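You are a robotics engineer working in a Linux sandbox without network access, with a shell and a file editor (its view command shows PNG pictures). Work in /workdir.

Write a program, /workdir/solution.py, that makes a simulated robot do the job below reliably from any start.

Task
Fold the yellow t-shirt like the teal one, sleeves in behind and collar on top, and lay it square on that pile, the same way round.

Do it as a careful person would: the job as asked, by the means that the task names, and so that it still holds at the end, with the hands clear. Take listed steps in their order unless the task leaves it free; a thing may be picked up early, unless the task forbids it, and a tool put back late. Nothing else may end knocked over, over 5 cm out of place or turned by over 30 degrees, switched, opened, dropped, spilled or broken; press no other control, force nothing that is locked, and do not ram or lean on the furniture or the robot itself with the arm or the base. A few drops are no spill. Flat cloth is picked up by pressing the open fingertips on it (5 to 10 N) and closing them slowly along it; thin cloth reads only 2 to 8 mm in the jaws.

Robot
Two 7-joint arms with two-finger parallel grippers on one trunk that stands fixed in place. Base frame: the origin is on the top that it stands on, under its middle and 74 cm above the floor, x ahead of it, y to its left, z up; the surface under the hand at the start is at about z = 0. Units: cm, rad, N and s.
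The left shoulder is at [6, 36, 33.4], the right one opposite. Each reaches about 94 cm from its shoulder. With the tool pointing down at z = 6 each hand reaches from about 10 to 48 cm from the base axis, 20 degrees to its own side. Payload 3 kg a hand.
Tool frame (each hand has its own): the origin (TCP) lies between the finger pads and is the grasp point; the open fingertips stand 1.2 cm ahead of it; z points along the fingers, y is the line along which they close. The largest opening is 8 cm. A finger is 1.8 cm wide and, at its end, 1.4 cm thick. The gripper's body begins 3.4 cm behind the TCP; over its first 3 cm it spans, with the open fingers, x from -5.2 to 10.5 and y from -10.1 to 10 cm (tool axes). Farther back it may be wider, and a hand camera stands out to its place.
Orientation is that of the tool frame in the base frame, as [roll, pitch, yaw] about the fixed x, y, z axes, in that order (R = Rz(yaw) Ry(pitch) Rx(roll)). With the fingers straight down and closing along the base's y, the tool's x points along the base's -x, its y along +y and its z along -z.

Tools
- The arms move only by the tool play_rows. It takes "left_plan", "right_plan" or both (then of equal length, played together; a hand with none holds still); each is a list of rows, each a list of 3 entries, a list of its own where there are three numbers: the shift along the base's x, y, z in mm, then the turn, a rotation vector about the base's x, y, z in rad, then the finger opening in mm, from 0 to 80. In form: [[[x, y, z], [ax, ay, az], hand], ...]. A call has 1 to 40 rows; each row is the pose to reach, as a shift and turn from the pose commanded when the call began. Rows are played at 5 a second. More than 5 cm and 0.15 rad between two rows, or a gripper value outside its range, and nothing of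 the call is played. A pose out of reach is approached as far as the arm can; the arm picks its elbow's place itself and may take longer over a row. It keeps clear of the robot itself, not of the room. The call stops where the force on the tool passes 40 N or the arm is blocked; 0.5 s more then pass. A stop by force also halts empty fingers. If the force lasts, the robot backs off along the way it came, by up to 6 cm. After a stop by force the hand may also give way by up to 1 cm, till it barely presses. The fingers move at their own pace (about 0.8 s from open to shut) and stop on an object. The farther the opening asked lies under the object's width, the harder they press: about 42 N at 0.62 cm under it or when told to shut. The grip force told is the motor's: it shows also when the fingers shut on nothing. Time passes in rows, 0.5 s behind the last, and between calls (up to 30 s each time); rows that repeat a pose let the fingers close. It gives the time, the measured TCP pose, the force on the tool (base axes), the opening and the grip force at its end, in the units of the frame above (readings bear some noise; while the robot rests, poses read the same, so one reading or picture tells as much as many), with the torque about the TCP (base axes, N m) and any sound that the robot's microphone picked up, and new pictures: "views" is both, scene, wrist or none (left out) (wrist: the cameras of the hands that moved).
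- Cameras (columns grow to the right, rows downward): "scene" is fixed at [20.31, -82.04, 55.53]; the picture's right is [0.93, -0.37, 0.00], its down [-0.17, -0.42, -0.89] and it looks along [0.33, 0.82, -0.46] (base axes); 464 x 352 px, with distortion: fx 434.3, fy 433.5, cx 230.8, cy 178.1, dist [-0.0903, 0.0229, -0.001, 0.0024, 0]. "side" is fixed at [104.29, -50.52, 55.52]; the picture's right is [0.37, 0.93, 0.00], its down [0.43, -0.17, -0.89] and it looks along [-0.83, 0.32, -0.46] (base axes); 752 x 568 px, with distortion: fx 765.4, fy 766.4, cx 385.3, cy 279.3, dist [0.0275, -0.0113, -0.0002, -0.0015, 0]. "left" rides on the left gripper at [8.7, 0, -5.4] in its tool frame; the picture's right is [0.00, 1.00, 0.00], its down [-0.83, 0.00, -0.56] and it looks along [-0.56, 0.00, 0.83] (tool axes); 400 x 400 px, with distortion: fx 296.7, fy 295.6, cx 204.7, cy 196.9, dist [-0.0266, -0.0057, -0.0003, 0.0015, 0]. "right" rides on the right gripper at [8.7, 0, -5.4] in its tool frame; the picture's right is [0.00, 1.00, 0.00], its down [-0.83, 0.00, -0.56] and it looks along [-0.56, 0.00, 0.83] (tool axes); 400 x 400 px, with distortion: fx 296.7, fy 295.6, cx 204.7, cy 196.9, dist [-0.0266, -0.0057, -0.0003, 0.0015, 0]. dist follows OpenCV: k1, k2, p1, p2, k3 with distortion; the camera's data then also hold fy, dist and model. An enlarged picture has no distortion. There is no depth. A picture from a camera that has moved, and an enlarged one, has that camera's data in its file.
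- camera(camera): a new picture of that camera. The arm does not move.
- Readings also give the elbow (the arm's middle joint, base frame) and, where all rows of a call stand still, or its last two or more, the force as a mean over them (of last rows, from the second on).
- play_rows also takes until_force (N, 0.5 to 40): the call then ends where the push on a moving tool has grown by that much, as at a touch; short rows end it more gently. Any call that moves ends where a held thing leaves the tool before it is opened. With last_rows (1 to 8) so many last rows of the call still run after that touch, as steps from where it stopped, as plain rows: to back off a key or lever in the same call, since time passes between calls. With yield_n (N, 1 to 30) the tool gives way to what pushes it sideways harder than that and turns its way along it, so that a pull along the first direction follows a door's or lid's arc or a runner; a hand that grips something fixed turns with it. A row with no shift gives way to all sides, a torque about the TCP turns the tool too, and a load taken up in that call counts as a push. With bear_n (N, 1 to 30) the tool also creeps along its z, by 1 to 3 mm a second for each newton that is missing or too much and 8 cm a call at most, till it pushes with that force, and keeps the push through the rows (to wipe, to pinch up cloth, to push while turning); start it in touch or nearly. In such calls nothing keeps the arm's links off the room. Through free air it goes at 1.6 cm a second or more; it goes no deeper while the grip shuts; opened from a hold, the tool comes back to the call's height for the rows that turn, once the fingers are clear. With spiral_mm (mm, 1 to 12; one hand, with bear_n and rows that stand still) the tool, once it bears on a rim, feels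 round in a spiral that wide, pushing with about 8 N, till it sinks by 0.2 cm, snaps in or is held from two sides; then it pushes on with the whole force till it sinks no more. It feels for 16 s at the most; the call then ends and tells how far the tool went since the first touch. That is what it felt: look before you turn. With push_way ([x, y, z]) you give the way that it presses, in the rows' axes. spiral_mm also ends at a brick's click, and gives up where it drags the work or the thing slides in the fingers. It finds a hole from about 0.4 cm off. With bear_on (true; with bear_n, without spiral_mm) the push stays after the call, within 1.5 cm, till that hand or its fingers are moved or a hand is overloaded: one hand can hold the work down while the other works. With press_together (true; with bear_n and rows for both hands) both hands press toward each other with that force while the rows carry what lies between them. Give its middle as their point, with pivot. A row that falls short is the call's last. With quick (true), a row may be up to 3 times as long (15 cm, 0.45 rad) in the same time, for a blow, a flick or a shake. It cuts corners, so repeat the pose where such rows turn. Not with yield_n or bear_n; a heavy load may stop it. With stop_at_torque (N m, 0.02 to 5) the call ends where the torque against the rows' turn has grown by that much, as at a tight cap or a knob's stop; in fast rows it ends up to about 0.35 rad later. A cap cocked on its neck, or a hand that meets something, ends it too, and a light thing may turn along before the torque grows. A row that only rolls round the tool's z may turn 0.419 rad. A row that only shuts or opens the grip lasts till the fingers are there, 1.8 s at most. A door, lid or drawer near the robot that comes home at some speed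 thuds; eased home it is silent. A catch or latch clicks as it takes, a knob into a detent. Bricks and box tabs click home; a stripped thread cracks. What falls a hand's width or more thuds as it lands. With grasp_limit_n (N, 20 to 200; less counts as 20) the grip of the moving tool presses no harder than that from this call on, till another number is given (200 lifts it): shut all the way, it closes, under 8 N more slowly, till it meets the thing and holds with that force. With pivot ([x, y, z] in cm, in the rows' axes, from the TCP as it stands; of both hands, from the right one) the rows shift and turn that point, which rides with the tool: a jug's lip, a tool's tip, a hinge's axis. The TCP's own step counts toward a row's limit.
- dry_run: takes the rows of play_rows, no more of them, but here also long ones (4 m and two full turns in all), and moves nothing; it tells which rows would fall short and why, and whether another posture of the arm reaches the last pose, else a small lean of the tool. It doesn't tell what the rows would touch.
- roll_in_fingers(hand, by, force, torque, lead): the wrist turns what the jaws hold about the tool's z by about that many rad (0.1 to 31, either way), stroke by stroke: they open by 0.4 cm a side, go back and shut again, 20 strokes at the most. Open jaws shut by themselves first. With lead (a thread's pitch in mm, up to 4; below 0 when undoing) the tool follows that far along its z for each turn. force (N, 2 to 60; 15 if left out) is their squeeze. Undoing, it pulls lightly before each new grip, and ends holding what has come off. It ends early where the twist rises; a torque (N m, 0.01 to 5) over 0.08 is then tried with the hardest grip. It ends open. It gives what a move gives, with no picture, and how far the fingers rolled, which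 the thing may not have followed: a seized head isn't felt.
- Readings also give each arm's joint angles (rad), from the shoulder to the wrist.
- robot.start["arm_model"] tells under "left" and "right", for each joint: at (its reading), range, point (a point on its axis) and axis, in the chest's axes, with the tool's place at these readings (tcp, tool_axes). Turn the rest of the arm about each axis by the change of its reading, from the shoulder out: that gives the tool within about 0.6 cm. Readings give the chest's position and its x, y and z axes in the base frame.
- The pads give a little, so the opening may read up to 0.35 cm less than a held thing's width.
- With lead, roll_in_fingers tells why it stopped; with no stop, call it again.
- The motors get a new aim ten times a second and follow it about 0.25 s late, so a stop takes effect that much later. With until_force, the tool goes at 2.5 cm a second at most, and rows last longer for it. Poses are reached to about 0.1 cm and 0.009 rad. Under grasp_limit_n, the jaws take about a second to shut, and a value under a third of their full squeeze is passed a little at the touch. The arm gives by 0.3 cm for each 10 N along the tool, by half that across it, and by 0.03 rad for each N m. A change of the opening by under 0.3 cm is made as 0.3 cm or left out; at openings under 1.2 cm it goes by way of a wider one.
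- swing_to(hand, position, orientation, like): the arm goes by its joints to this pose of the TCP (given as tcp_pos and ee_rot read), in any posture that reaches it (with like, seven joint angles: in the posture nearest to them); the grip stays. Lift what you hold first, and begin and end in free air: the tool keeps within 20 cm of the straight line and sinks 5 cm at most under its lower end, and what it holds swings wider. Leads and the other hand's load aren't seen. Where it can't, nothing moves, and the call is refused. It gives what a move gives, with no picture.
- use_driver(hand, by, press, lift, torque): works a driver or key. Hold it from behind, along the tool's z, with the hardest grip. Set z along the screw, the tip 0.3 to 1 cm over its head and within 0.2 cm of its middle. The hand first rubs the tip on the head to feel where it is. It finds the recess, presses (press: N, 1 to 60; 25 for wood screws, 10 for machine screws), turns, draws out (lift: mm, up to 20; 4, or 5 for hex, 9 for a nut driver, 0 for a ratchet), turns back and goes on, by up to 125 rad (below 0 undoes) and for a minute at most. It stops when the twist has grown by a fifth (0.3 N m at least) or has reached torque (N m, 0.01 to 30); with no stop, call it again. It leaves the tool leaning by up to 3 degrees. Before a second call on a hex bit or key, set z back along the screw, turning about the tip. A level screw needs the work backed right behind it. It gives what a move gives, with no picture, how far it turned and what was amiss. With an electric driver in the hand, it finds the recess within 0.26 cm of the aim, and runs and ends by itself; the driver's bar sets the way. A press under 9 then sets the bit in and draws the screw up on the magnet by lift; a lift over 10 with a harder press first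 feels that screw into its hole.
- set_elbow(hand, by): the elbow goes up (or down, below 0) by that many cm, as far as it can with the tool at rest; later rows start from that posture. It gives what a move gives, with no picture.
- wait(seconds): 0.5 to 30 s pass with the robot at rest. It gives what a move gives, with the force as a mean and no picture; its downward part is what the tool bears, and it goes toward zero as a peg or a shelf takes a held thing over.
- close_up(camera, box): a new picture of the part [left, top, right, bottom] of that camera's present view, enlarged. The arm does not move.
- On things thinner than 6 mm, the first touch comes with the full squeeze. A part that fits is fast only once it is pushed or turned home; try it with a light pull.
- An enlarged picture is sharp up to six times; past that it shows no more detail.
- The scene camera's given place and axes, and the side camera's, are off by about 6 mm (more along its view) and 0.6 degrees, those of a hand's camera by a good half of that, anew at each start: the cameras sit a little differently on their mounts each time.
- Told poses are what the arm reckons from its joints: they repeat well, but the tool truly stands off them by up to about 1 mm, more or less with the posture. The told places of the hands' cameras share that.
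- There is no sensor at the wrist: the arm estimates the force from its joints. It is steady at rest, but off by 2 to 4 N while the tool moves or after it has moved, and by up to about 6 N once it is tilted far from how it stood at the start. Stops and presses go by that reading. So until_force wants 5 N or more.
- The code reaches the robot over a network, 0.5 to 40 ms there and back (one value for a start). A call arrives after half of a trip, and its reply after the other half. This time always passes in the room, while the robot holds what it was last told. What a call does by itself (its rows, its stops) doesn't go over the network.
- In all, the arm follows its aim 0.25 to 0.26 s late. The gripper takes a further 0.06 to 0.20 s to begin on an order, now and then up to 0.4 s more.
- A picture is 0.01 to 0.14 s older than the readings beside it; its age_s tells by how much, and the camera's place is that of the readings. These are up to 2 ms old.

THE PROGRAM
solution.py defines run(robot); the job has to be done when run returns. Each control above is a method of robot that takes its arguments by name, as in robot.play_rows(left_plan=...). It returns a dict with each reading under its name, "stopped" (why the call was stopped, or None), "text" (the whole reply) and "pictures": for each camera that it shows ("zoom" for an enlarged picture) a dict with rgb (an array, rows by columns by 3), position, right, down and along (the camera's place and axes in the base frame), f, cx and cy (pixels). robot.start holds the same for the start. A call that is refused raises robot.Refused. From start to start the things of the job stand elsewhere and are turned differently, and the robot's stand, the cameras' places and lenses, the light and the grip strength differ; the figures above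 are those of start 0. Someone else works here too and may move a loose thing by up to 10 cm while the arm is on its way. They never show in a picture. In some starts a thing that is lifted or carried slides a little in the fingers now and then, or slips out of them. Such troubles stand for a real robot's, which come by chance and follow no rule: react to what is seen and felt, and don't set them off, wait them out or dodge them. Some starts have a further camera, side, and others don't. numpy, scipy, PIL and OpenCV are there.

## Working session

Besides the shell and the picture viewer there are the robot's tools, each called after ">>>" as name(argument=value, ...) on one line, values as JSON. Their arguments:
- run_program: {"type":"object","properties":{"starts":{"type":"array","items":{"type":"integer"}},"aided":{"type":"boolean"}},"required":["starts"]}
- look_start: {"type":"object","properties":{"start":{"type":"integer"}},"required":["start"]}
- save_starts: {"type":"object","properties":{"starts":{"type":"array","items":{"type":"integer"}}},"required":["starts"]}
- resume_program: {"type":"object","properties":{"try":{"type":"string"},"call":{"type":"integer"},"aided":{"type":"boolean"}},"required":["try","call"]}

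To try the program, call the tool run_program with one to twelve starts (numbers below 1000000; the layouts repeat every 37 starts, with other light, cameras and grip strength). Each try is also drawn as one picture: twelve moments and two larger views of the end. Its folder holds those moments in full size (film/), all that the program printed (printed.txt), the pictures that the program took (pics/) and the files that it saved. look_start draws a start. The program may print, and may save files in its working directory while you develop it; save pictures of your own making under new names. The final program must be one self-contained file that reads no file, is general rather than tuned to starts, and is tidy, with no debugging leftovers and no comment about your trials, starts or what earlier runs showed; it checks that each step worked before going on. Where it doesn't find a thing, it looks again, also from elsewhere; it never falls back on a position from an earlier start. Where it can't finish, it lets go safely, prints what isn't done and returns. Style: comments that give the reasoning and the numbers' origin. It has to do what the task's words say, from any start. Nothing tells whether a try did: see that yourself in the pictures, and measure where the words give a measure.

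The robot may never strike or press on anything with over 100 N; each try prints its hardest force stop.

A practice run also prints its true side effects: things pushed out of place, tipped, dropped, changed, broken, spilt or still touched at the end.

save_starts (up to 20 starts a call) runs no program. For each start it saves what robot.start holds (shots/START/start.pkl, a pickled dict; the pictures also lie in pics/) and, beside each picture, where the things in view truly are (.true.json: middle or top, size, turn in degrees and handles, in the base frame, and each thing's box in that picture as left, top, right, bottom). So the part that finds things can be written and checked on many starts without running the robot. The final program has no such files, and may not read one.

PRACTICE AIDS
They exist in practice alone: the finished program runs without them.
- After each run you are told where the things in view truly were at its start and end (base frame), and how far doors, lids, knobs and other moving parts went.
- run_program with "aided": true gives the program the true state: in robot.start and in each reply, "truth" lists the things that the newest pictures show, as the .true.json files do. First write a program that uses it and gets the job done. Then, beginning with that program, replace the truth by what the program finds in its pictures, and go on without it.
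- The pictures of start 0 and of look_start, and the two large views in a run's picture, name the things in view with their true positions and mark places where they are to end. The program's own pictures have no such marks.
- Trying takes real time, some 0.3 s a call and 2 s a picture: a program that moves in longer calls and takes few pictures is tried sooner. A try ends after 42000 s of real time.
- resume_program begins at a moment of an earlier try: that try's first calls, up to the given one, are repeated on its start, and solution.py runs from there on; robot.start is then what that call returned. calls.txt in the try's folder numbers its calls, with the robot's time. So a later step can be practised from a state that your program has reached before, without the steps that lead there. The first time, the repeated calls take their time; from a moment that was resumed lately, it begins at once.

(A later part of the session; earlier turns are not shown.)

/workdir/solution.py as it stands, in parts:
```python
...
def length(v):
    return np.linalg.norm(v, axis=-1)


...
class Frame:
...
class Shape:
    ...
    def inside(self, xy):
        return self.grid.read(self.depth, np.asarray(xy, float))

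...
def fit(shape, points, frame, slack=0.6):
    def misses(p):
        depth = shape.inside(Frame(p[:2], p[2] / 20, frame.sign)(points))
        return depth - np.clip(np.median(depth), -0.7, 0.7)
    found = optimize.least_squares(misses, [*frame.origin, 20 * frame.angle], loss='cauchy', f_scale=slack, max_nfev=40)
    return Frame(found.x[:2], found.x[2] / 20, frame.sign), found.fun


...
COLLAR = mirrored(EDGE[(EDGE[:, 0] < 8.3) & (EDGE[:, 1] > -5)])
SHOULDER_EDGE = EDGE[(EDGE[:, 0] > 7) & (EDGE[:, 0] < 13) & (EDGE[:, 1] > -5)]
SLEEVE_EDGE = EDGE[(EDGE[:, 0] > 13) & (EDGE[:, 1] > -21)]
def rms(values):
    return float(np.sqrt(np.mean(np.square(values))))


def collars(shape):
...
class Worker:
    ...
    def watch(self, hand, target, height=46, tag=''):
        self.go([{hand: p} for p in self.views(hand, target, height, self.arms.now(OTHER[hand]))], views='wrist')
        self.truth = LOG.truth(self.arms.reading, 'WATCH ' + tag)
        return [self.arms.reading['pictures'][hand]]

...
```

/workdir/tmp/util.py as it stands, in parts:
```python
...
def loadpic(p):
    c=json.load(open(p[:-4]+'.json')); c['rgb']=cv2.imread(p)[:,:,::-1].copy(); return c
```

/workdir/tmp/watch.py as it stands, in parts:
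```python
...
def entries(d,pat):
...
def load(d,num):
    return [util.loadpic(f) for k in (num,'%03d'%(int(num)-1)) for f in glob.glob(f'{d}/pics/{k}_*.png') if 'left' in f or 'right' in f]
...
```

View /workdir/tmp/a.png

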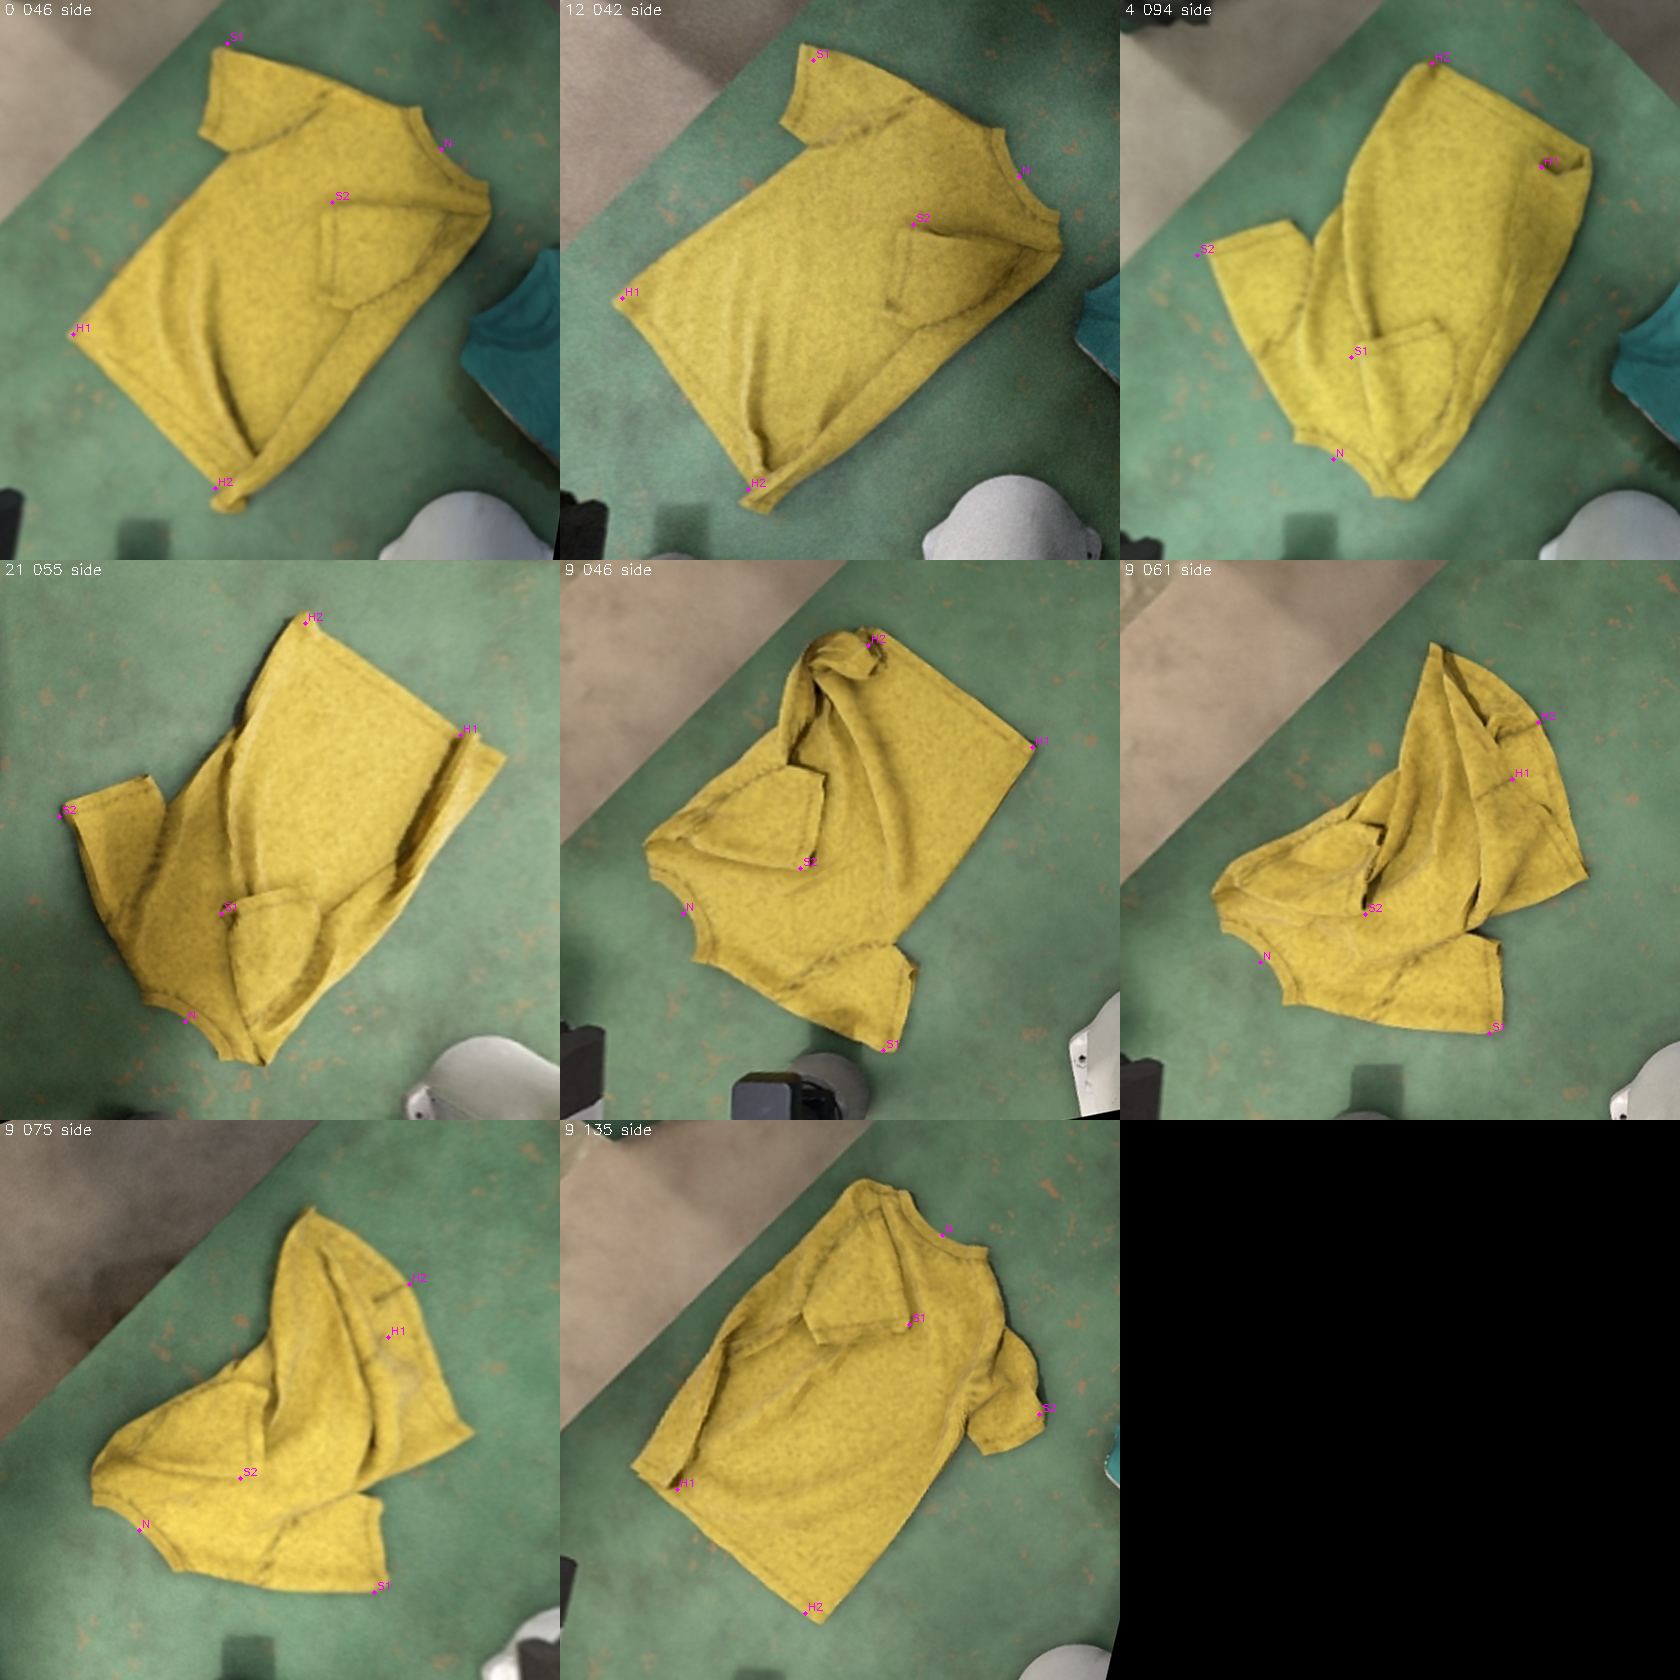

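```bash
cd /workdir && cat runs/012_start*/log.txt | grep 'dry stop' | sed 's/.*}//' | sed 's/[0-9.]\+/N/g' | cut -c1-150 | sort | uniq -c | sort -rn | head -30; grep -h 'out of reach\|blocked' runs/012_start*/log.txt | grep -v dry | cut -c1-220 | head -20
```

```text
     87  right hand fall short: N, N, N, N, N, N, N, N (row N: arm meet robot's body; short by N cm and N rad; another posture of arm reaches last pose)
     82  right hand fall short: N, N, N, N, N, N, N, N, N, N, N, N, N (row N: arm meet robot's body; short by N cm and N rad; another posture of arm reaches l
     60  right hand fall short: N, N, N, N, N, N, N, N, N (row N: arm meet robot's body; short by N cm and N rad; another posture of arm reaches last pose)
     56  left hand fall short: (row N: arm meet other arm; short by N cm and N rad; another posture of arm reaches last pose)
     51  right hand fall short: N, N, N, N, N, N, N, N, N, N, N (row N: arm meet robot's body; short by N cm and N rad; another posture of arm reaches last po
     49  right hand fall short: N, N, N, N, N, N, N, N, N, N (row N: arm meet robot's body; short by N cm and N rad; another posture of arm reaches last pose)
     49  right hand fall short: (row N: arm meet robot's body; short by N cm and N rad; another posture of arm reaches last pose)
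     44  right hand fall short: N, N, N, N, N, N, N, N, N, N, N, N, N, N, N, N (row N: arm meet robot's body; short by N cm and N rad; another posture of arm 
     36  right hand fall short: N, N, N, N, N, N, N, N, N, N, N, N (row N: arm meet robot's body; short by N cm and N rad; another posture of arm reaches last
     35  right hand fall short: N, N, N, N, N, N, N, N, N, N, N, N, N, N (row N: arm meet robot's body; short by N cm and N rad; another posture of arm reache
     33  right hand fall short: N, N, N (row N: arm meet robot's body; short by N cm and N rad; another posture of arm reaches last pose)
     28  right hand fall short: N, N, N, N, N, N, N, N, N, N, N, N, N, N, N (row N: arm meet robot's body; short by N cm and N rad; another posture of arm rea
     28  right hand fall short: N, N, N, N (row N: arm meet robot's body; short by N cm and N rad; another posture of arm reaches last pose)
     24  left hand fall short: (row N: arm can't take that pose from this posture; short by N cm and N rad; another posture of arm reaches last pose) | right 
     21  right hand fall short: N, N, N, N, N, N, N (row N: arm meet robot's body; short by N cm and N rad; another posture of arm reaches last pose)
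     17  left hand fall short: N (row N: arm meet robot's body; short by N cm and N rad; another posture of arm reaches last pose) | right hand fall short: (r
     17  left hand fall short: N (row N: arm meet other arm; short by N cm and N rad; another posture of arm reaches last pose)
     16  left hand fall short: (row N: arm meet robot's body; short by N cm and N rad; another posture of arm reaches last pose) | right hand fall short: (row
     16  left hand fall short: (row N: arm meet other arm; short by N cm and N rad; another posture of arm reaches last pose) | right hand fall short: (row N:
     14  left hand fall short: (row N: arm can't take that pose from this posture; short by N cm and N rad; another posture of arm reaches last pose)
     12  right hand fall short: N, N, N, N, N (row N: joint N at its end (N is at shoulder); short by N cm and N rad; another posture of arm reaches last pose
     12  left hand fall short: N, N, N (row N: arm meet other arm; short by N cm and N rad; another posture of arm reaches last pose)
     12  left hand fall short: (row N: arm meet other arm; short by N cm and N rad; another posture of arm reaches last pose) | right hand fall short: N, N, N
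     11  left hand fall short: (row N: arm meet other arm; short by N cm and N rad; no clear posture reaches last pose from here; it does with tool turned by 
     10  right hand fall short: N, N, N, N, N, N, N, N, N, N, N, N, N, N, N, N, N, N, N, N, N, N, N (row N: arm meet robot's body; short by N cm and N rad; an
     10  right hand fall short: N, N, N, N, N, N, N, N, N, N, N, N, N, N, N, N, N, N, N, N, N (row N: arm meet robot's body; short by N cm and N rad; another 
     10  right hand fall short: N, N, N, N, N, N, N, N, N, N, N, N, N, N, N, N, N (row N: arm meet robot's body; short by N cm and N rad; another posture of a
     10  left hand fall short: N, N, N, N, N, N (row N: arm meet other arm; short by N cm and N rad; another posture of arm reaches last pose)
     10  left hand fall short: N, N, N (row N: arm meet other arm; short by N cm and N rad; another posture of arm reaches last pose) | right hand fall short:
     10  left hand fall short: N, N (row N: arm meet other arm; short by N cm and N rad; another posture of arm reaches last pose) | right hand fall short: N,
     | left hand out of reach, approached as far as the arm can: row 5 (row 5: the arm would meet the other arm; short by 1.0 cm and 0.0 rad)
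     | right hand out of reach, approached as far as the arm can: row 3 (row 3: joint 4 at its end (1 is at the shoulder); short by 3.3 cm and 0.0 rad)
     | right hand out of reach, approached as far as the arm can: row 2 (row 2: joint 4 at its end (1 is at the shoulder); short by 1.5 cm and 0.0 rad)
     | right hand out of reach, approached as far as the arm can: row 12 (row 12: the arm would meet the robot's body; short by 2.3 cm and 0.0 rad)
m42 t=157.3 real=3625 rows=5 l:[16.3, 7.3, 7.4, -1.7, -0.0, 0.0] F[-0.3, -0.2, -0.9] w2.97 ERR5.7 e5  stopped in row 2 (left hand): the arm was blocked (arm near the robot's body); the commanded pose is now the measured 
SETBACK stopped in row 2 (left hand): the arm was blocked (arm near the robot's body); the commanded pose is now the measured one
     | right hand out of reach, approached as far as the arm can: row 6 (row 6: the arm would meet the robot's body; short by 1.9 cm and 0.035 rad)
     | right hand out of reach, approached as far as the arm can: row 6 (row 6: the arm would meet the robot's body; short by 2.0 cm and 0.052 rad)
     | right hand out of reach, approached as far as the arm can: row 6 (row 6: the arm would meet the robot's body; short by 2.2 cm and 0.052 rad)
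     | left hand out of reach, approached as far as the arm can: row 16 (row 16: joint 1, 2 at its end (1 is at the shoulder); short by 3.2 cm and 0.0 rad)
     | left hand out of reach, approached as far as the arm can: row 3 (row 3: joint 1, 2 at its end (1 is at the shoulder); short by 1.5 cm and 0.0 rad)
     | left hand out of reach, approached as far as the arm can: row 9 (row 9: the arm would meet the robot's body; short by 0.9 cm and 0.035 rad)
     | right hand out of reach, approached as far as the arm can: row 3 (row 3: joint 1 at its end (1 is at the shoulder); short by 0.5 cm and 0.0 rad)
```

```bash
cd /workdir && tail -n 32 runs/012_start12/log.txt | head -n 16 | cut -c1-330; echo; grep -A12 '^strip' runs/012_start4/log.txt | head -30 | cut -c1-330; echo; grep -A12 'lay deep' runs/012_start7/log.txt | cut -c1-250
```

```text
   dry stop 0 of 7 {'l': [20.0, -5.4, 12.0, -1.1, -0.0, 0.0], 'r': [34.8, -33.8, 10.3, 2.1, 0.0, 0.0]} right hand fall short: 2, 3, 4, 5, 6 (row 1: joint 4 at its end (1 is at shoulder); short by 3.7 cm and 0.0 rad; another posture of arm reaches last pose)
   dry stop 0 of 7 {'l': [20.0, -5.4, 12.0, -1.1, -0.0, 0.0], 'r': [34.8, -33.8, 10.3, 2.1, 0.0, 0.0]} right hand fall short: 2, 3, 4, 5, 6 (row 1: joint 4 at its end (1 is at shoulder); short by 3.7 cm and 0.0 rad; another posture of arm reaches last pose)
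   dry stop 0 of 7 {'l': [20.0, -5.4, 12.0, -1.1, -0.0, 0.0], 'r': [34.8, -33.8, 10.3, 2.1, 0.0, 0.0]} right hand fall short: 2, 3, 4, 5, 6, 7, 8, 9, 10, 11, 12, 13, 14, 15, 16, 17, 18, 19, 20 (row 1: joint 4 at its end (1 is at shoulder); short by 3.7 cm and 0.0 rad; another posture of arm reaches last pose)
   dry stop 0 of 7 {'l': [20.0, -5.4, 12.0, -1.1, -0.0, 0.0], 'r': [34.8, -33.8, 10.3, 2.1, 0.0, 0.0]} right hand fall short: 2, 3, 4, 5, 6, 7, 8, 9, 10, 11, 12, 13, 14, 15, 16, 17, 18, 19, 20 (row 1: joint 4 at its end (1 is at shoulder); short by 3.7 cm and 0.0 rad; another posture of arm reaches last pose)
   dry stop 0 of 4 {'l': [20.0, -5.4, 12.0, -1.1, -0.0, 0.0], 'r': [34.8, -33.8, 10.3, 2.1, 0.0, 0.0]} right hand fall short: 2, 3, 4, 5, 6, 7, 8, 9, 10, 11, 12, 13, 14 (row 1: joint 4 at its end (1 is at shoulder); short by 3.7 cm and 0.0 rad; another posture of arm reaches last pose)
   dry stop 0 of 7 {'l': [20.0, -5.4, 12.0, -1.1, -0.0, 0.0], 'r': [34.8, -33.8, 10.3, 2.1, 0.0, 0.0]} right hand fall short: 2, 3, 4, 5, 6 (row 1: joint 4 at its end (1 is at shoulder); short by 3.7 cm and 0.0 rad; another posture of arm reaches last pose)
   dry stop 0 of 7 {'l': [20.0, -5.4, 12.0, -1.1, -0.0, 0.0], 'r': [34.8, -33.8, 10.3, 2.1, 0.0, 0.0]} right hand fall short: 2, 3, 4, 5, 6 (row 1: joint 4 at its end (1 is at shoulder); short by 3.7 cm and 0.0 rad; another posture of arm reaches last pose)
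   dry stop 0 of 7 {'l': [20.0, -5.4, 12.0, -1.1, -0.0, 0.0], 'r': [34.8, -33.8, 10.3, 2.1, 0.0, 0.0]} right hand fall short: 2, 3, 4, 5, 6 (row 1: joint 4 at its end (1 is at shoulder); short by 3.7 cm and 0.0 rad; another posture of arm reaches last pose)
   dry stop 0 of 7 {'l': [20.0, -5.4, 12.0, -1.1, -0.0, 0.0], 'r': [34.8, -33.8, 10.3, 2.1, 0.0, 0.0]} right hand fall short: 2, 3, 4, 5, 6, 7, 8, 9, 10, 11, 12, 13, 14, 15, 16, 17, 18, 19, 20, 21, 22, 23 (row 1: joint 4 at its end (1 is at shoulder); short by 3.7 cm and 0.0 rad; another posture of arm reaches last pose)
   dry stop 0 of 7 {'l': [20.0, -5.4, 12.0, -1.1, -0.0, 0.0], 'r': [34.8, -33.8, 10.3, 2.1, 0.0, 0.0]} right hand fall short: 2, 3, 4, 5, 6, 7, 8, 9, 10, 11, 12, 13, 14, 15, 16, 17, 18, 19, 20, 21, 22, 23 (row 1: joint 4 at its end (1 is at shoulder); short by 3.7 cm and 0.0 rad; another posture of arm reaches last pose)
   dry stop 0 of 4 {'l': [20.0, -5.4, 12.0, -1.1, -0.0, 0.0], 'r': [34.8, -33.8, 10.3, 2.1, 0.0, 0.0]} right hand fall short: 2, 3, 4, 5, 6, 7, 8, 9, 10, 11, 12, 13, 14 (row 1: joint 4 at its end (1 is at shoulder); short by 3.7 cm and 0.0 rad; another posture of arm reaches last pose)
   dry stop 0 of 7 {'l': [20.0, -5.4, 12.0, -1.1, -0.0, 0.0], 'r': [34.8, -33.8, 10.3, 2.1, 0.0, 0.0]} right hand fall short: 2, 3, 4, 5, 6 (row 1: joint 4 at its end (1 is at shoulder); short by 3.7 cm and 0.0 rad; another posture of arm reaches last pose)
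   dry stop 0 of 7 {'l': [20.0, -5.4, 12.0, -1.1, -0.0, 0.0], 'r': [34.8, -33.8, 10.3, 2.1, 0.0, 0.0]} right hand fall short: 2, 3, 4, 5, 6 (row 1: joint 4 at its end (1 is at shoulder); short by 3.7 cm and 0.0 rad; another posture of arm reaches last pose)
   dry stop 0 of 7 {'l': [20.0, -5.4, 12.0, -1.1, -0.0, 0.0], 'r': [34.8, -33.8, 10.3, 2.1, 0.0, 0.0]} right hand fall short: 2, 3, 4, 5, 6 (row 1: joint 4 at its end (1 is at shoulder); short by 3.7 cm and 0.0 rad; another posture of arm reaches last pose)
   dry stop 0 of 7 {'l': [20.0, -5.4, 12.0, -1.1, -0.0, 0.0], 'r': [34.8, -33.8, 10.3, 2.1, 0.0, 0.0]} right hand fall short: 2, 3, 4, 5, 6, 7, 8, 9, 10, 11, 12, 13, 14, 15, 16, 17, 18, 19, 20, 21, 22, 23 (row 1: joint 4 at its end (1 is at shoulder); short by 3.7 cm and 0.0 rad; another posture of arm reaches last pose)
   dry stop 0 of 7 {'l': [20.0, -5.4, 12.0, -1.1, -0.0, 0.0], 'r': [34.8, -33.8, 10.3, 2.1, 0.0, 0.0]} right hand fall short: 2, 3, 4, 5, 6, 7, 8, 9, 10, 11, 12, 13, 14, 15, 16, 17, 18, 19, 20, 21, 22, 23 (row 1: joint 4 at its end (1 is at shoulder); short by 3.7 cm and 0.0 rad; another posture of arm reaches last pose)

strip 0.22 widths [17.7, 17.8, 17.8, 17.8, 17.6, 17.5, 17.4, 17.1, 17.2, 17.5, 17.5, 17.4, 17.2, 16.9, 16.6, 16.0] middle -1.6 bottom [-39.0, -43.1, -43.8, -43.8, -43.9, -44.1, -44.2, -44.3, -44.3]
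   dry stop 5 of 8 {'l': [37.9, -9.9, 16.2, -2.1, -0.1, -0.2], 'r': [30.8, -23.1, 14.9, 0.6, -0.3, -0.2]} left hand fall short: 24, 25, 26, 27 (row 21: arm meet other arm; short by 3.2 cm and 0.017 rad; another posture of arm reaches last pose)
HALF cost 0.42 NO
   hands meet -7.1
   hands meet -6.4
   hands meet -6.8
   hands meet -4.2
   dry stop 5 of 11 {'l': [15.3, -14.8, 12.0, -3.6, 0.3, -0.1], 'r': [22.0, -1.1, 12.0, 3.3, -0.2, -0.0]} right hand fall short: (row 21: arm meet other arm; short by 3.3 cm and 0.122 rad; another posture of arm reaches last pose)
   hands meet -2.1
HALF cost 1.4 NO
SETBACK no arm path for the next step
m54 t=202.8 real=3984 rows=3 l:[33.1, 8.3, 50.2, -1.5, -0.0, 0.1] F[0.5, 0.8, 0.0] w8.0 e3 r:[33.5, -30.2, 48.6, 1.4, -0.0, -0.2] F[-0.7, 1.5, 1.1] w7.96 e31  
LOOK strip PICS 111
--
strip 0.18 widths [17.6, 17.9, 17.8, 17.7, 17.4, 17.5, 17.4, 17.2, 17.3, 17.5, 17.3, 17.4, 17.3, 17.0, 16.5, 15.9] middle -1.7 bottom [-39.3, -43.4, -43.8, -43.9, -43.9, -44.1, -44.2, -44.3, -44.2]
   dry stop 5 of 8 {'l': [37.9, -9.9, 16.2, -2.1, -0.1, -0.2], 'r': [30.8, -23.1, 14.9, 0.6, -0.3, -0.2]} left hand fall short: 24, 25, 26, 27 (row 21: arm meet other arm; short by 2.2 cm and 0.017 rad; another posture of arm reaches last pose)
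HALF cost 0.42 NO
   hands meet -7.0
   hands meet -6.3
   hands meet -6.7
   hands meet -3.7
   dry stop 5 of 11 {'l': [15.4, -14.9, 12.0, -3.5, 0.3, -0.1], 'r': [21.9, -1.1, 12.0, 3.3, -0.2, -0.0]} right hand fall short: (row 21: arm meet other arm; short by 4.2 cm and 0.157 rad; another posture of arm reaches last pose)
   hands meet -2.0
HALF cost 1.44 NO
SETBACK no arm path for the next step
m55 t=204.5 real=3995 rows=3 l:[33.1, 8.3, 50.2, -1.5, -0.0, 0.1] F[0.4, 0.9, 0.2] w8.0 e3 r:[33.4, -30.1, 48.7, 1.4, -0.0, -0.2] F[0.7, 1.4, 0.4] w7.96 e31  
LOOK strip PICS 115
--
strip 0.17 widths [17.6, 17.8, 17.9, 17.8, 17.6, 17.5, 17.4, 17.1, 17.2, 17.4, 17.4, 17.3, 17.3, 17.0, 16.4, 16.0] middle -1.5 bottom [-39.3, -43.1, -43.8, -43.8, -43.9, -44.1, -44.1, -44.3, -44.3]
   dry stop 5 of 8 {'l': [38.0, -9.9, 16.2, -2.1, -0.1, -0.2], 'r': [30.8, -23.1, 14.7, 0.6, -0.3, -0.2]} left hand fall short: 24, 25, 26, 27 (row 21: arm meet other arm; short by 3.2 cm and 0.017 rad; another posture of arm reaches last pose)

lay deep chord 31.4 [14. -3.] 190 -1
m29 t=103.0 real=1604 rows=21 l:[67.4, 22.4, 46.0, -1.4, 0.0, -0.0] F[0.1, -3.8, 0.4] w0.22 e6 r:[72.8, -8.9, 45.9, 1.2, 0.1, 0.2] F[-2.3, -1.8, -1.6] w0.0 e5  
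     | stops so far: 5, the hardest at 40 N
HANG PICS 063
HANG TRUTH [[61.1, 22.0, 10.7], [62.5, 19.8, -5.3], [74.0, 27.0, -2.9], [67.3, 22.5, 44.8]] neck [63.7, 26.2, 19.5] open 0.13 top 46.3
m30 t=107.6 real=1709 rows=19 l:[11.4, 12.0, 2.6, -1.4, -0.1, 0.3] F[2.0, -1.5, 0.6] w0.22 e1 r:[17.0, -18.0, 2.6, 1.2, -0.2, -0.5] F[0.1, -1.1, -1.0] w0.0 e10  
     | stops so far: 5, the hardest at 40 N
m31 t=109.7 real=1773 rows=4 l:[11.4, 12.1, 13.5, -1.4, -0.1, 0.3] F[2.3, -1.0, 0.4] w3.52 e3 r:[16.9, -18.0, 13.5, 1.2, -0.2, -0.5] F[-2.0, 0.8, -1.8] w3.5 e13  
     | stops so far: 5, the hardest at 40 N
m32 t=112.2 real=1799 rows=10 l:[29.7, 19.0, 49.4, -1.6, 0.0, 0.1] F[1.4, -2.8, 0.8] w8.01 e15 r:[29.9, -19.4, 49.5, 1.6, -0.0, -0.1] F[-2.9, -3.0, -2.0] w7.96 e27  
     | stops so far: 5, the hardest at 40 N
LOOK open PICS 068
LOOK open TRUTH [[48.7, 20.4, -68.7], [47.0, 23.9, -69.2], [27.3, 29.5, -73.4], [39.2, 38.7, -73.5]] neck [28.6, 35.2, -70.7] open 0.26 top -66.2
```

```bash
cd /workdir && grep -o '^m[0-9]* t=[0-9.]* real=[0-9]*' runs/012_start0/log.txt | sed 's/t=//; s/real=//' | awk '{if(NR>1) printf "%s dt=%.1f r=%d (%.0fx); ", $1, $2-t, $3-r, ($3-r)/($2-t); t=$2; r=$3}'; echo; head -c 1500 runs/012_start0/calls.txt; python - <<'E'
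import pickle,numpy as np
d=pickle.load(open('/workdir/shots/0/start.pkl','rb'))
print(d.keys())
for h in ('left','right'):
    m=d['arm_model'][h]
    print(h, {k:(v if k!='joints' else None) for k,v in m.items()} if isinstance(m,dict) else m)
    for j in m.get('joints',[]): print(j)
E
```

```text
m2 dt=9.6 r=35 (4x); m3 dt=1.6 r=37 (23x); m4 dt=6.1 r=289 (47x); m5 dt=5.9 r=227 (38x); m6 dt=3.4 r=105 (31x); m7 dt=3.0 r=78 (26x); m8 dt=1.6 r=39 (24x); m9 dt=2.3 r=51 (22x); m10 dt=3.5 r=95 (27x); m11 dt=2.9 r=64 (22x); m12 dt=4.5 r=123 (27x); m13 dt=1.9 r=39 (21x); m14 dt=3.3 r=9 (3x); m15 dt=12.9 r=47 (4x); m16 dt=1.6 r=16 (10x); m17 dt=6.1 r=130 (21x); m18 dt=4.2 r=111 (26x); m19 dt=4.7 r=138 (29x); m20 dt=1.7 r=40 (24x); m21 dt=2.9 r=9 (3x); m22 dt=3.7 r=12 (3x); m23 dt=1.5 r=18 (12x); m24 dt=6.2 r=161 (26x); m25 dt=4.2 r=105 (25x); m26 dt=2.3 r=35 (15x); m27 dt=2.7 r=9 (3x); m28 dt=8.7 r=29 (3x); m29 dt=2.3 r=16 (7x); m30 dt=2.3 r=61 (27x); m31 dt=2.7 r=66 (24x); m32 dt=3.1 r=10 (3x); m33 dt=4.2 r=11 (3x); m34 dt=2.0 r=19 (10x); m35 dt=2.1 r=52 (25x); m36 dt=2.7 r=58 (21x); m37 dt=3.1 r=9 (3x); m38 dt=1.8 r=15 (8x); m39 dt=3.5 r=10 (3x); m40 dt=1.9 r=16 (8x); m41 dt=2.5 r=74 (30x); m42 dt=3.5 r=69 (20x); m43 dt=3.9 r=9 (2x); m44 dt=4.3 r=12 (3x); m45 dt=2.3 r=20 (9x); m46 dt=2.5 r=68 (27x); m47 dt=4.6 r=141 (31x); m48 dt=1.9 r=58 (31x); m49 dt=2.5 r=19 (8x); m50 dt=3.7 r=11 (3x); m51 dt=2.3 r=48 (21x); m52 dt=2.1 r=70 (33x); m53 dt=3.2 r=86 (27x); m54 dt=3.7 r=102 (28x); m55 dt=4.6 r=194 (42x); m56 dt=1.6 r=69 (43x); m57 dt=1.7 r=23 (14x); 
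1 2.6 s play_rows
2 8.1 s dry_run
3 12.2 s play_rows
4 13.8 s play_rows
5 19.9 s play_rows
6 25.8 s play_rows
7 25.9 s dry_run
8 29.2 s play_rows
9 29.9 s dry_run
10 32.2 s play_rows
11 33.8 s play_rows
12 36.1 s play_rows
13 39.6 s play_rows
14 42.5 s play_rows
15 42.5 s camera
16 47.0 s play_rows
17 48.9 s play_rows
18 49.0 s dry_run
19 52.2 s play_rows
20 58.2 s dry_run
21 58.2 s dry_run
22 58.2 s dry_run
23 58.2 s dry_run
24 58.3 s dry_run
25 65.1 s play_rows
26 66.7 s play_rows
27 72.8 s play_rows
28 77.0 s play_rows
29 77.0 s camera
30 77.0 s camera
31 81.7 s play_rows
32 83.4 s play_rows
33 83.4 s dry_run
34 86.3 s play_rows
35 86.9 s dry_run
36 90.0 s play_rows
37 91.5 s play_rows
38 97.7 s play_rows
39 101.9 s play_rows
40 104.2 s play_rows
41 104.2 s dry_run
42 106.9 s play_rows
43 107.2 s dry_run
44 107.2 s dry_run
45 107.3 s dry_run
46 107.3 s dry_run
47 115.6 s play_rows
48 117.9 s play_rows
49 120.2 s play_rows
50 122.9 s play_rows
51 122.9 s dry_run
52 126.0 s play_rows
53 126.4 s dry_run
54 130.2 s play_rows
55 132.2 s play_rows
56 134.3 s play_rows
57 137.0 s play_rows
58 137.0 s dry_run
59 140.1 s play_rows
60 140.6 s dry_run
61 140.6 s dry_run
62 140.6 s dry_run
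63 140.7 s dry_run
64 140.7 s dry_run
65 140.7 s dry_run
66 140.7 s dry_run
67 140.7 s dry_run
68 140.8 s dry_run
69 141.9 s play_rows
70 142.2 s dry_run
71 145.4 s play_rows
72 147.3 s play_rows
73 149.8 s play_rows
74 153.3 s play_rows
75 153.3 s dry_run
76 157.2 s play_rows
77 157.6 s dry_run
78 dict_keys(['stopped', 'text', 'time_s', 'left_tcp_pos', 'left_ee_rot', 'left_force', 'left_wrist_torque', 'left_width', 'left_grasp_force', 'left_joint angles', 'left_elbow', 'right_tcp_pos', 'right_ee_rot', 'right_force', 'right_wrist_torque', 'right_width', 'right_grasp_force', 'right_joint angles', 'right_elbow', 'chest position', 'chest axes', 'pictures', 'arm_model'])
left {'at': [0.62832, 0.05306, 0.09983, 1.971, -0.00524, 1.11841, 0.73077], 'range': [[-2.86234, 2.86234], [-1.72788, 1.72788], [-2.86234, 2.86234], [0.10472, 3.03687], [-2.86234, 2.86234], [-0.57596, 3.12414], [-3.64774, 2.07694]], 'point': [[6.0, 36.0, 0.0], [6.0, 36.0, 0.0], [7.35, 35.02, 31.56], [13.5, 29.53, 31.12], [41.94, 4.12, 21.74], [41.94, 4.12, 21.74], [48.49, -1.75, 11.03]], 'axis': [[0.0, 0.0, -1.0], [0.5877, 0.8091, 0.0], [-0.0429, 0.0311, -0.9986], [0.6653, 0.7466, -0.0053], [-0.6697, 0.5999, 0.4376], [0.667, 0.745, -0.0005], [0.0007, 0.0001, 1.0]], 'slides': [False, False, False, False, False, False, False], 'tcp': [48.49, -1.75, 1.03], 'tool_axes': [[-1.0, -0.0005, 0.0007], [-0.0005, 1.0, -0.0001], [-0.0007, -0.0001, -1.0]]}
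right {'at': [-0.33283, -0.29479, 0.00733, 2.44241, 0.00209, 0.99606, -0.32882], 'range': [[-2.86234, 2.86234], [-1.72788, 1.72788], [-2.86234, 2.86234], [0.10472, 3.03687], [-2.86234, 2.86234], [-0.57596, 3.12414], [-3.64774, 2.07694]], 'point': [[6.0, -36.0, 0.0], [6.0, -36.0, 0.0], [-2.68, -33.0, 30.24], [4.8, -35.52, 32.64], [39.55, -47.29, 18.61], [39.55, -47.29, 18.61], [47.86, -50.12, 7.89]], 'axis': [[0.0, 0.0, 1.0], [0.3266, 0.9451, 0.0], [-0.2746, 0.0949, 0.9569], [0.3201, 0.9474, -0.0021], [0.7937, -0.2694, -0.5454], [0.3211, 0.947, -0.0004], [-0.0021, 0.0003, -1.0]], 'slides': [False, False, False, False, False, False, False], 'tcp': [47.84, -50.11, -2.11], 'tool_axes': [[-1.0, -0.0019, 0.0021], [-0.0019, 1.0, 0.0003], [-0.0021, 0.0003, -1.0]]}
```

```bash
cd /workdir && cat > tmp/data.py <<'E'
import sys,glob,os,re,pickle,numpy as np
sys.path.insert(0,'/workdir/tmp'); import watch,util
def looks(runs,pat='LOOK'):
    out=[]
    for d in sorted(glob.glob(f'/workdir/runs/{runs}_start*')):
        if not os.path.exists(d+'/log.txt'): continue
        for tag,num,tr in watch.entries(d,pat):
            pics=[util.loadpic(f) for f in sorted(glob.glob(f'{d}/pics/{num}_*.png')) if 'left' in f or 'right' in f]
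            out.append(dict(name=d.split('/')[-1].replace('_start','.')+'/'+num,tag=tag.split()[-1],pics=pics,truth=None if tr is None else np.array(tr)))
    return out
E
cat > tmp/t30.py <<'E'
import sys,os; sys.path.insert(0,'/workdir'); sys.path.insert(0,'/workdir/tmp'); os.chdir('/workdir/tmp')
from solution import *
import data
for e in data.looks('012'):
    t=e['truth']
    if e['tag'] not in('open','side') or t[4,2]<-1: continue
    s=Shape(e['pics'],t[:,:2].mean(0))
    o=[]
    for k,(m,c) in enumerate(collars(s)[:3]):
        d=length(c([0,-1.4])-t[4,:2])
        if k and d>2.5 and m>0.35: continue
        sd=[]
        for sign in(1,-1):
            f=Frame(c.origin,c.angle,sign)
            sh=rms(s.inside(f(SHOULDER_EDGE))-np.median(s.inside(f(COLLAR))))
            own,miss=fit(s,SLEEVE_EDGE,f)
            sd.append(f'{sh:.2f}/{rms(miss):.2f}/{length(own([16,-11])-f([16,-11])):.1f}/{abs(own.angle-f.angle):.2f}')
        o.append(f"{'*' if d<2.5 else ' '}{m:.2f} "+' '.join(sd))
    print(e['name'][4:],e['tag'],round(s.area),' | '.join(o))
E
python tmp/t30.py
```

```text
0/026 open 973 *0.14 0.54/0.78/7.7/0.09 0.16/0.16/1.2/0.03 |  0.31 1.25/4.87/13.4/0.24 3.25/0.96/23.6/0.61 |  0.32 1.53/0.87/6.9/0.56 1.69/0.82/5.5/0.69
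0/046 side 1174 *0.14 2.32/3.17/11.7/0.09 0.40/0.22/0.5/0.03 |  0.27 1.54/1.20/5.9/0.66 3.05/0.99/17.7/0.61 |  0.29 1.00/1.21/6.2/0.27 1.03/1.27/20.8/0.65
11/027 open 1046 *0.10 0.47/0.90/7.0/0.13 0.42/0.13/1.2/0.07 |  0.30 0.47/0.85/13.5/0.20 1.29/5.27/17.2/0.47 |  0.32 0.85/0.89/4.1/0.35 0.86/1.10/35.3/2.71
11/051 open 1044  0.28 3.08/2.71/58.0/0.68 1.18/5.76/2.9/0.50 |  0.31 1.64/0.94/7.3/0.57 1.53/0.96/10.1/0.57 |  0.32 1.53/2.73/17.0/0.70 2.27/0.99/17.6/0.92
11/067 open 1194  0.25 1.35/0.35/11.1/0.20 2.98/1.87/46.4/0.34 |  0.31 1.38/0.85/8.9/1.07 3.02/0.82/16.8/0.61 |  0.32 1.45/0.81/4.5/0.63 2.72/5.55/13.4/0.97
11/103 open 1202  0.30 1.33/1.16/5.7/0.90 3.21/0.80/18.0/0.62 |  0.33 0.88/0.83/14.1/0.58 1.63/1.12/6.2/0.64 |  0.33 1.45/0.89/5.7/0.57 2.76/5.61/13.9/0.92
12/026 open 959 *0.15 0.47/1.22/1.7/0.14 0.13/0.15/0.8/0.05 |  0.31 1.49/1.08/10.0/0.22 1.79/2.42/1.3/0.33 |  0.31 1.39/0.82/15.7/0.56 0.83/3.85/3.5/0.09
12/042 side 1176 *0.16 1.59/1.20/14.8/0.67 0.31/0.12/0.8/0.07 |  0.29 3.16/1.12/18.2/0.93 1.11/5.82/2.7/0.49 |  0.31 1.42/1.22/5.8/0.17 1.02/0.12/9.7/0.42
13/025 open 740 *0.15 0.12/1.64/0.2/0.03 1.52/1.78/2.6/0.18 |  0.29 1.72/4.40/0.9/0.17 3.16/5.50/41.7/0.00 |  0.29 2.32/3.70/0.3/0.32 2.51/1.67/18.6/0.87
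13/067 open 465 *0.19 0.69/0.92/1.6/0.07 1.61/2.62/4.1/0.12 |  0.28 1.69/0.77/4.6/0.49 1.42/1.25/16.4/0.02 |  0.28 0.24/0.79/10.5/0.16 0.48/1.07/4.2/0.07
13/089 open 950  0.28 3.34/1.34/19.6/0.07 1.19/5.63/25.0/0.23 |  0.31 2.13/1.15/9.6/0.73 1.89/1.35/27.5/0.76 |  0.32 0.86/1.16/8.7/0.65 0.78/1.00/13.3/0.79
13/271 open 1045  0.29 1.54/1.08/6.2/0.61 2.05/1.32/16.8/0.68 |  0.31 2.71/1.54/43.9/1.04 1.46/1.56/6.0/0.31 | *0.31 0.29/1.33/9.7/0.40 0.14/0.86/4.8/0.36
14/024 open 832 *0.10 0.46/1.00/7.8/0.05 0.42/0.22/1.3/0.09 |  0.28 2.99/0.98/24.0/0.62 1.18/4.00/1.7/0.13 |  0.31 0.99/1.10/26.2/0.67 1.08/3.56/3.2/0.20
14/048 open 893 *0.09 0.47/0.19/1.2/0.05 0.41/0.86/5.7/0.14 |  0.28 1.49/0.82/11.2/0.66 2.62/4.17/53.3/0.77 |  0.30 2.06/3.76/5.5/0.29 3.00/0.82/23.3/0.51
14/069 open 938 *0.10 0.43/0.23/0.5/0.03 0.27/0.80/4.7/0.11 |  0.30 1.13/0.90/13.0/0.53 0.63/0.80/2.8/0.29 |  0.30 0.81/0.92/16.3/0.59 2.80/2.75/4.7/0.22
14/084 open 950 *0.15 0.29/0.24/0.9/0.00 2.08/2.43/40.9/0.39 |  0.24 0.73/0.70/14.2/0.55 0.80/2.14/12.6/0.67 |  0.28 0.91/0.25/9.0/0.39 0.50/1.20/8.0/0.29
14/191 open 928 *0.06 0.23/0.20/0.9/0.03 0.23/0.80/7.0/0.09 |  0.32 2.05/5.62/19.6/0.64 1.77/1.04/21.2/0.54 |  0.33 2.83/1.05/18.2/0.56 1.04/1.86/19.1/1.28
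14/206 open 1094 *0.11 0.13/0.25/0.1/0.03 2.34/2.23/38.1/0.27 |  0.31 1.16/0.74/11.5/0.72 2.18/1.81/14.8/0.70 |  0.33 1.73/1.33/9.9/0.65 1.10/0.80/15.0/0.64
2/029 open 978  0.28 0.16/0.11/7.5/0.30 0.73/0.60/10.2/0.30 |  0.30 1.08/1.95/22.5/1.18 0.74/1.08/4.6/0.24 |  0.31 1.42/1.00/12.2/0.54 0.72/5.64/24.1/0.82
2/126 open 945 *0.20 0.36/0.17/1.7/0.14 0.53/0.78/3.9/0.16 |  0.24 0.21/0.17/8.1/0.28 0.67/0.77/14.3/0.55 |  0.30 2.71/4.60/51.8/0.11 1.49/0.66/11.8/1.30
2/161 open 919 *0.18 0.73/0.21/4.6/0.18 0.07/0.86/4.0/0.23 |  0.28 0.32/0.21/6.5/0.17 0.85/3.29/20.7/1.42 |  0.29 1.68/0.78/16.2/0.48 3.19/1.12/21.7/0.22
21/025 open 996 *0.15 0.09/0.11/0.6/0.07 0.22/0.52/1.7/0.13 |  0.26 0.69/0.11/9.2/0.31 0.32/0.52/10.0/0.26 |  0.31 0.91/0.86/15.0/0.62 0.49/0.79/4.3/0.23
21/041 open 1050 *0.12 0.33/0.13/0.9/0.08 1.84/3.31/32.7/0.81 |  0.29 1.68/1.26/8.3/0.54 1.23/1.07/11.6/0.71 |  0.29 0.60/0.13/8.8/0.36 0.81/1.22/7.4/0.20
21/055 side 1141 *0.15 0.07/0.12/0.6/0.03 2.36/3.18/39.2/0.31 |  0.30 1.71/5.57/5.0/0.56 2.70/0.71/15.4/0.97 |  0.31 1.02/3.83/8.3/0.70 0.99/1.03/7.4/0.47
31/026 open 730  0.26 3.38/1.11/20.4/0.24 0.86/2.52/3.0/0.60 |  0.30 1.65/0.95/4.4/0.35 1.66/0.81/4.3/0.67 |  0.32 1.25/0.56/8.0/0.62 1.32/1.07/5.3/0.49
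31/051 open 591  0.30 1.51/2.31/13.5/0.28 1.67/1.46/6.9/0.07 |  0.32 0.65/1.19/21.2/0.55 2.32/1.14/6.5/0.59 |  0.33 0.98/1.14/21.8/1.87 1.65/1.26/6.0/0.62
31/067 open 775  0.25 1.28/0.84/5.1/0.52 1.73/0.80/15.4/0.54 |  0.28 1.14/1.08/6.8/0.13 1.54/5.32/52.3/0.15 |  0.32 1.58/1.44/4.1/0.22 1.74/4.01/34.2/0.39
4/025 open 1005 *0.14 0.36/0.89/0.8/0.08 0.39/0.16/1.3/0.01 |  0.30 3.24/2.27/57.9/0.24 1.87/5.59/18.7/0.93 |  0.32 1.03/4.60/16.7/1.03 0.71/0.16/10.1/0.47
4/050 open 1004 *0.26 0.80/0.16/2.0/0.11 0.20/0.79/2.2/0.20 |  0.28 0.18/0.16/8.1/0.38 0.94/0.79/11.2/0.48 |  0.28 0.63/0.91/15.8/0.62 0.60/0.86/4.7/0.22
4/094 side 1068 *0.13 0.29/0.16/0.6/0.01 2.17/3.86/39.2/1.54 |  0.31 0.81/0.16/9.1/0.40 0.65/1.18/7.7/0.23 |  0.32 1.85/1.50/14.9/0.63 0.83/5.46/8.2/0.99
5/026 open 986 *0.20 0.27/0.15/0.7/0.02 0.69/0.72/1.0/0.03 |  0.29 0.74/0.94/14.4/0.68 0.42/0.73/7.8/0.37 |  0.31 0.55/4.15/2.3/0.11 0.53/3.20/17.6/0.69
5/070 open 757 *0.11 2.10/5.63/41.0/0.40 0.22/3.67/0.5/0.06 |  0.27 0.66/0.71/7.9/0.15 0.87/2.51/3.1/0.62 |  0.27 3.06/0.70/22.6/0.57 1.54/3.50/6.0/0.32
5/092 open 998 *0.09 0.10/0.58/3.6/0.02 0.14/0.16/1.1/0.05 |  0.31 0.81/2.82/4.4/0.09 2.67/1.04/17.6/0.52 |  0.31 0.74/0.58/5.0/0.31 0.63/5.06/33.0/2.30
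5/108 open 1134 *0.24 0.24/0.19/1.0/0.02 1.97/3.59/13.6/0.39 |  0.28 2.65/4.87/13.2/0.80 1.75/1.13/8.3/0.66 |  0.31 2.19/4.47/46.1/0.81 1.58/1.10/10.5/0.49
5/124 open 1124 *0.17 1.89/1.12/15.3/0.70 0.27/0.14/0.2/0.02 |  0.25 1.08/1.14/10.8/0.56 2.79/5.71/11.3/0.74 |  0.27 1.02/1.13/5.6/0.27 1.20/1.26/27.5/3.77
7/028 open 748  0.30 3.14/2.24/19.2/0.04 0.17/2.44/4.5/0.64
9/031 open 803 *0.15 0.36/0.75/8.1/0.07 0.33/0.10/0.7/0.03 |  0.27 2.08/3.87/56.6/0.11 1.45/0.74/10.3/0.44 |  0.31 0.63/0.73/2.5/0.34 0.94/0.11/9.8/0.45
9/046 side 1013 *0.13 2.33/5.74/37.3/0.56 0.37/0.31/0.6/0.06 |  0.28 0.99/1.36/6.3/0.23 1.03/4.16/13.5/0.60 |  0.32 1.42/1.10/10.2/0.61 1.42/1.44/20.3/0.76
9/061 side 891 *0.13 2.11/3.00/31.9/1.00 0.80/0.26/2.3/0.13 |  0.32 2.14/1.15/4.1/1.12 0.56/0.64/12.2/0.57 |  0.33 2.72/3.71/34.2/1.04 0.92/0.56/4.9/0.10
9/075 side 910 *0.14 2.32/0.61/16.2/0.58 0.60/0.42/1.7/0.09 |  0.32 0.96/0.83/6.5/0.38 0.14/0.46/6.1/0.03 |  0.32 1.35/0.62/8.0/0.00 0.85/0.45/9.2/0.44
9/101 open 1037  0.32 1.43/0.83/12.0/0.90 2.94/2.41/19.5/0.03 |  0.33 2.95/0.88/19.2/0.92 1.70/1.14/4.2/0.60 |  0.33 1.53/1.03/7.5/0.64 1.06/0.81/14.9/0.92
9/113 open 1434 *0.10 0.14/0.35/2.3/0.13 0.15/0.42/1.1/0.00 |  0.31 0.70/0.74/37.9/2.90 0.60/0.42/8.9/0.34 |  0.32 0.58/0.35/8.2/0.25 0.30/0.42/10.7/0.40
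9/135 side 1135  0.27 1.21/1.15/4.0/0.45 1.10/1.13/10.2/0.91 |  0.28 0.70/0.55/12.0/0.66 1.28/1.20/4.8/0.20 |  0.29 2.10/2.73/13.4/0.03 1.25/1.41/7.5/0.41
9/155 open 959 *0.09 0.16/0.81/5.0/0.08 0.07/0.15/0.4/0.01 |  0.27 2.66/5.33/47.7/1.00 1.60/0.76/15.9/0.75 |  0.31 1.45/1.05/4.4/0.50 2.56/4.38/16.8/0.26
```

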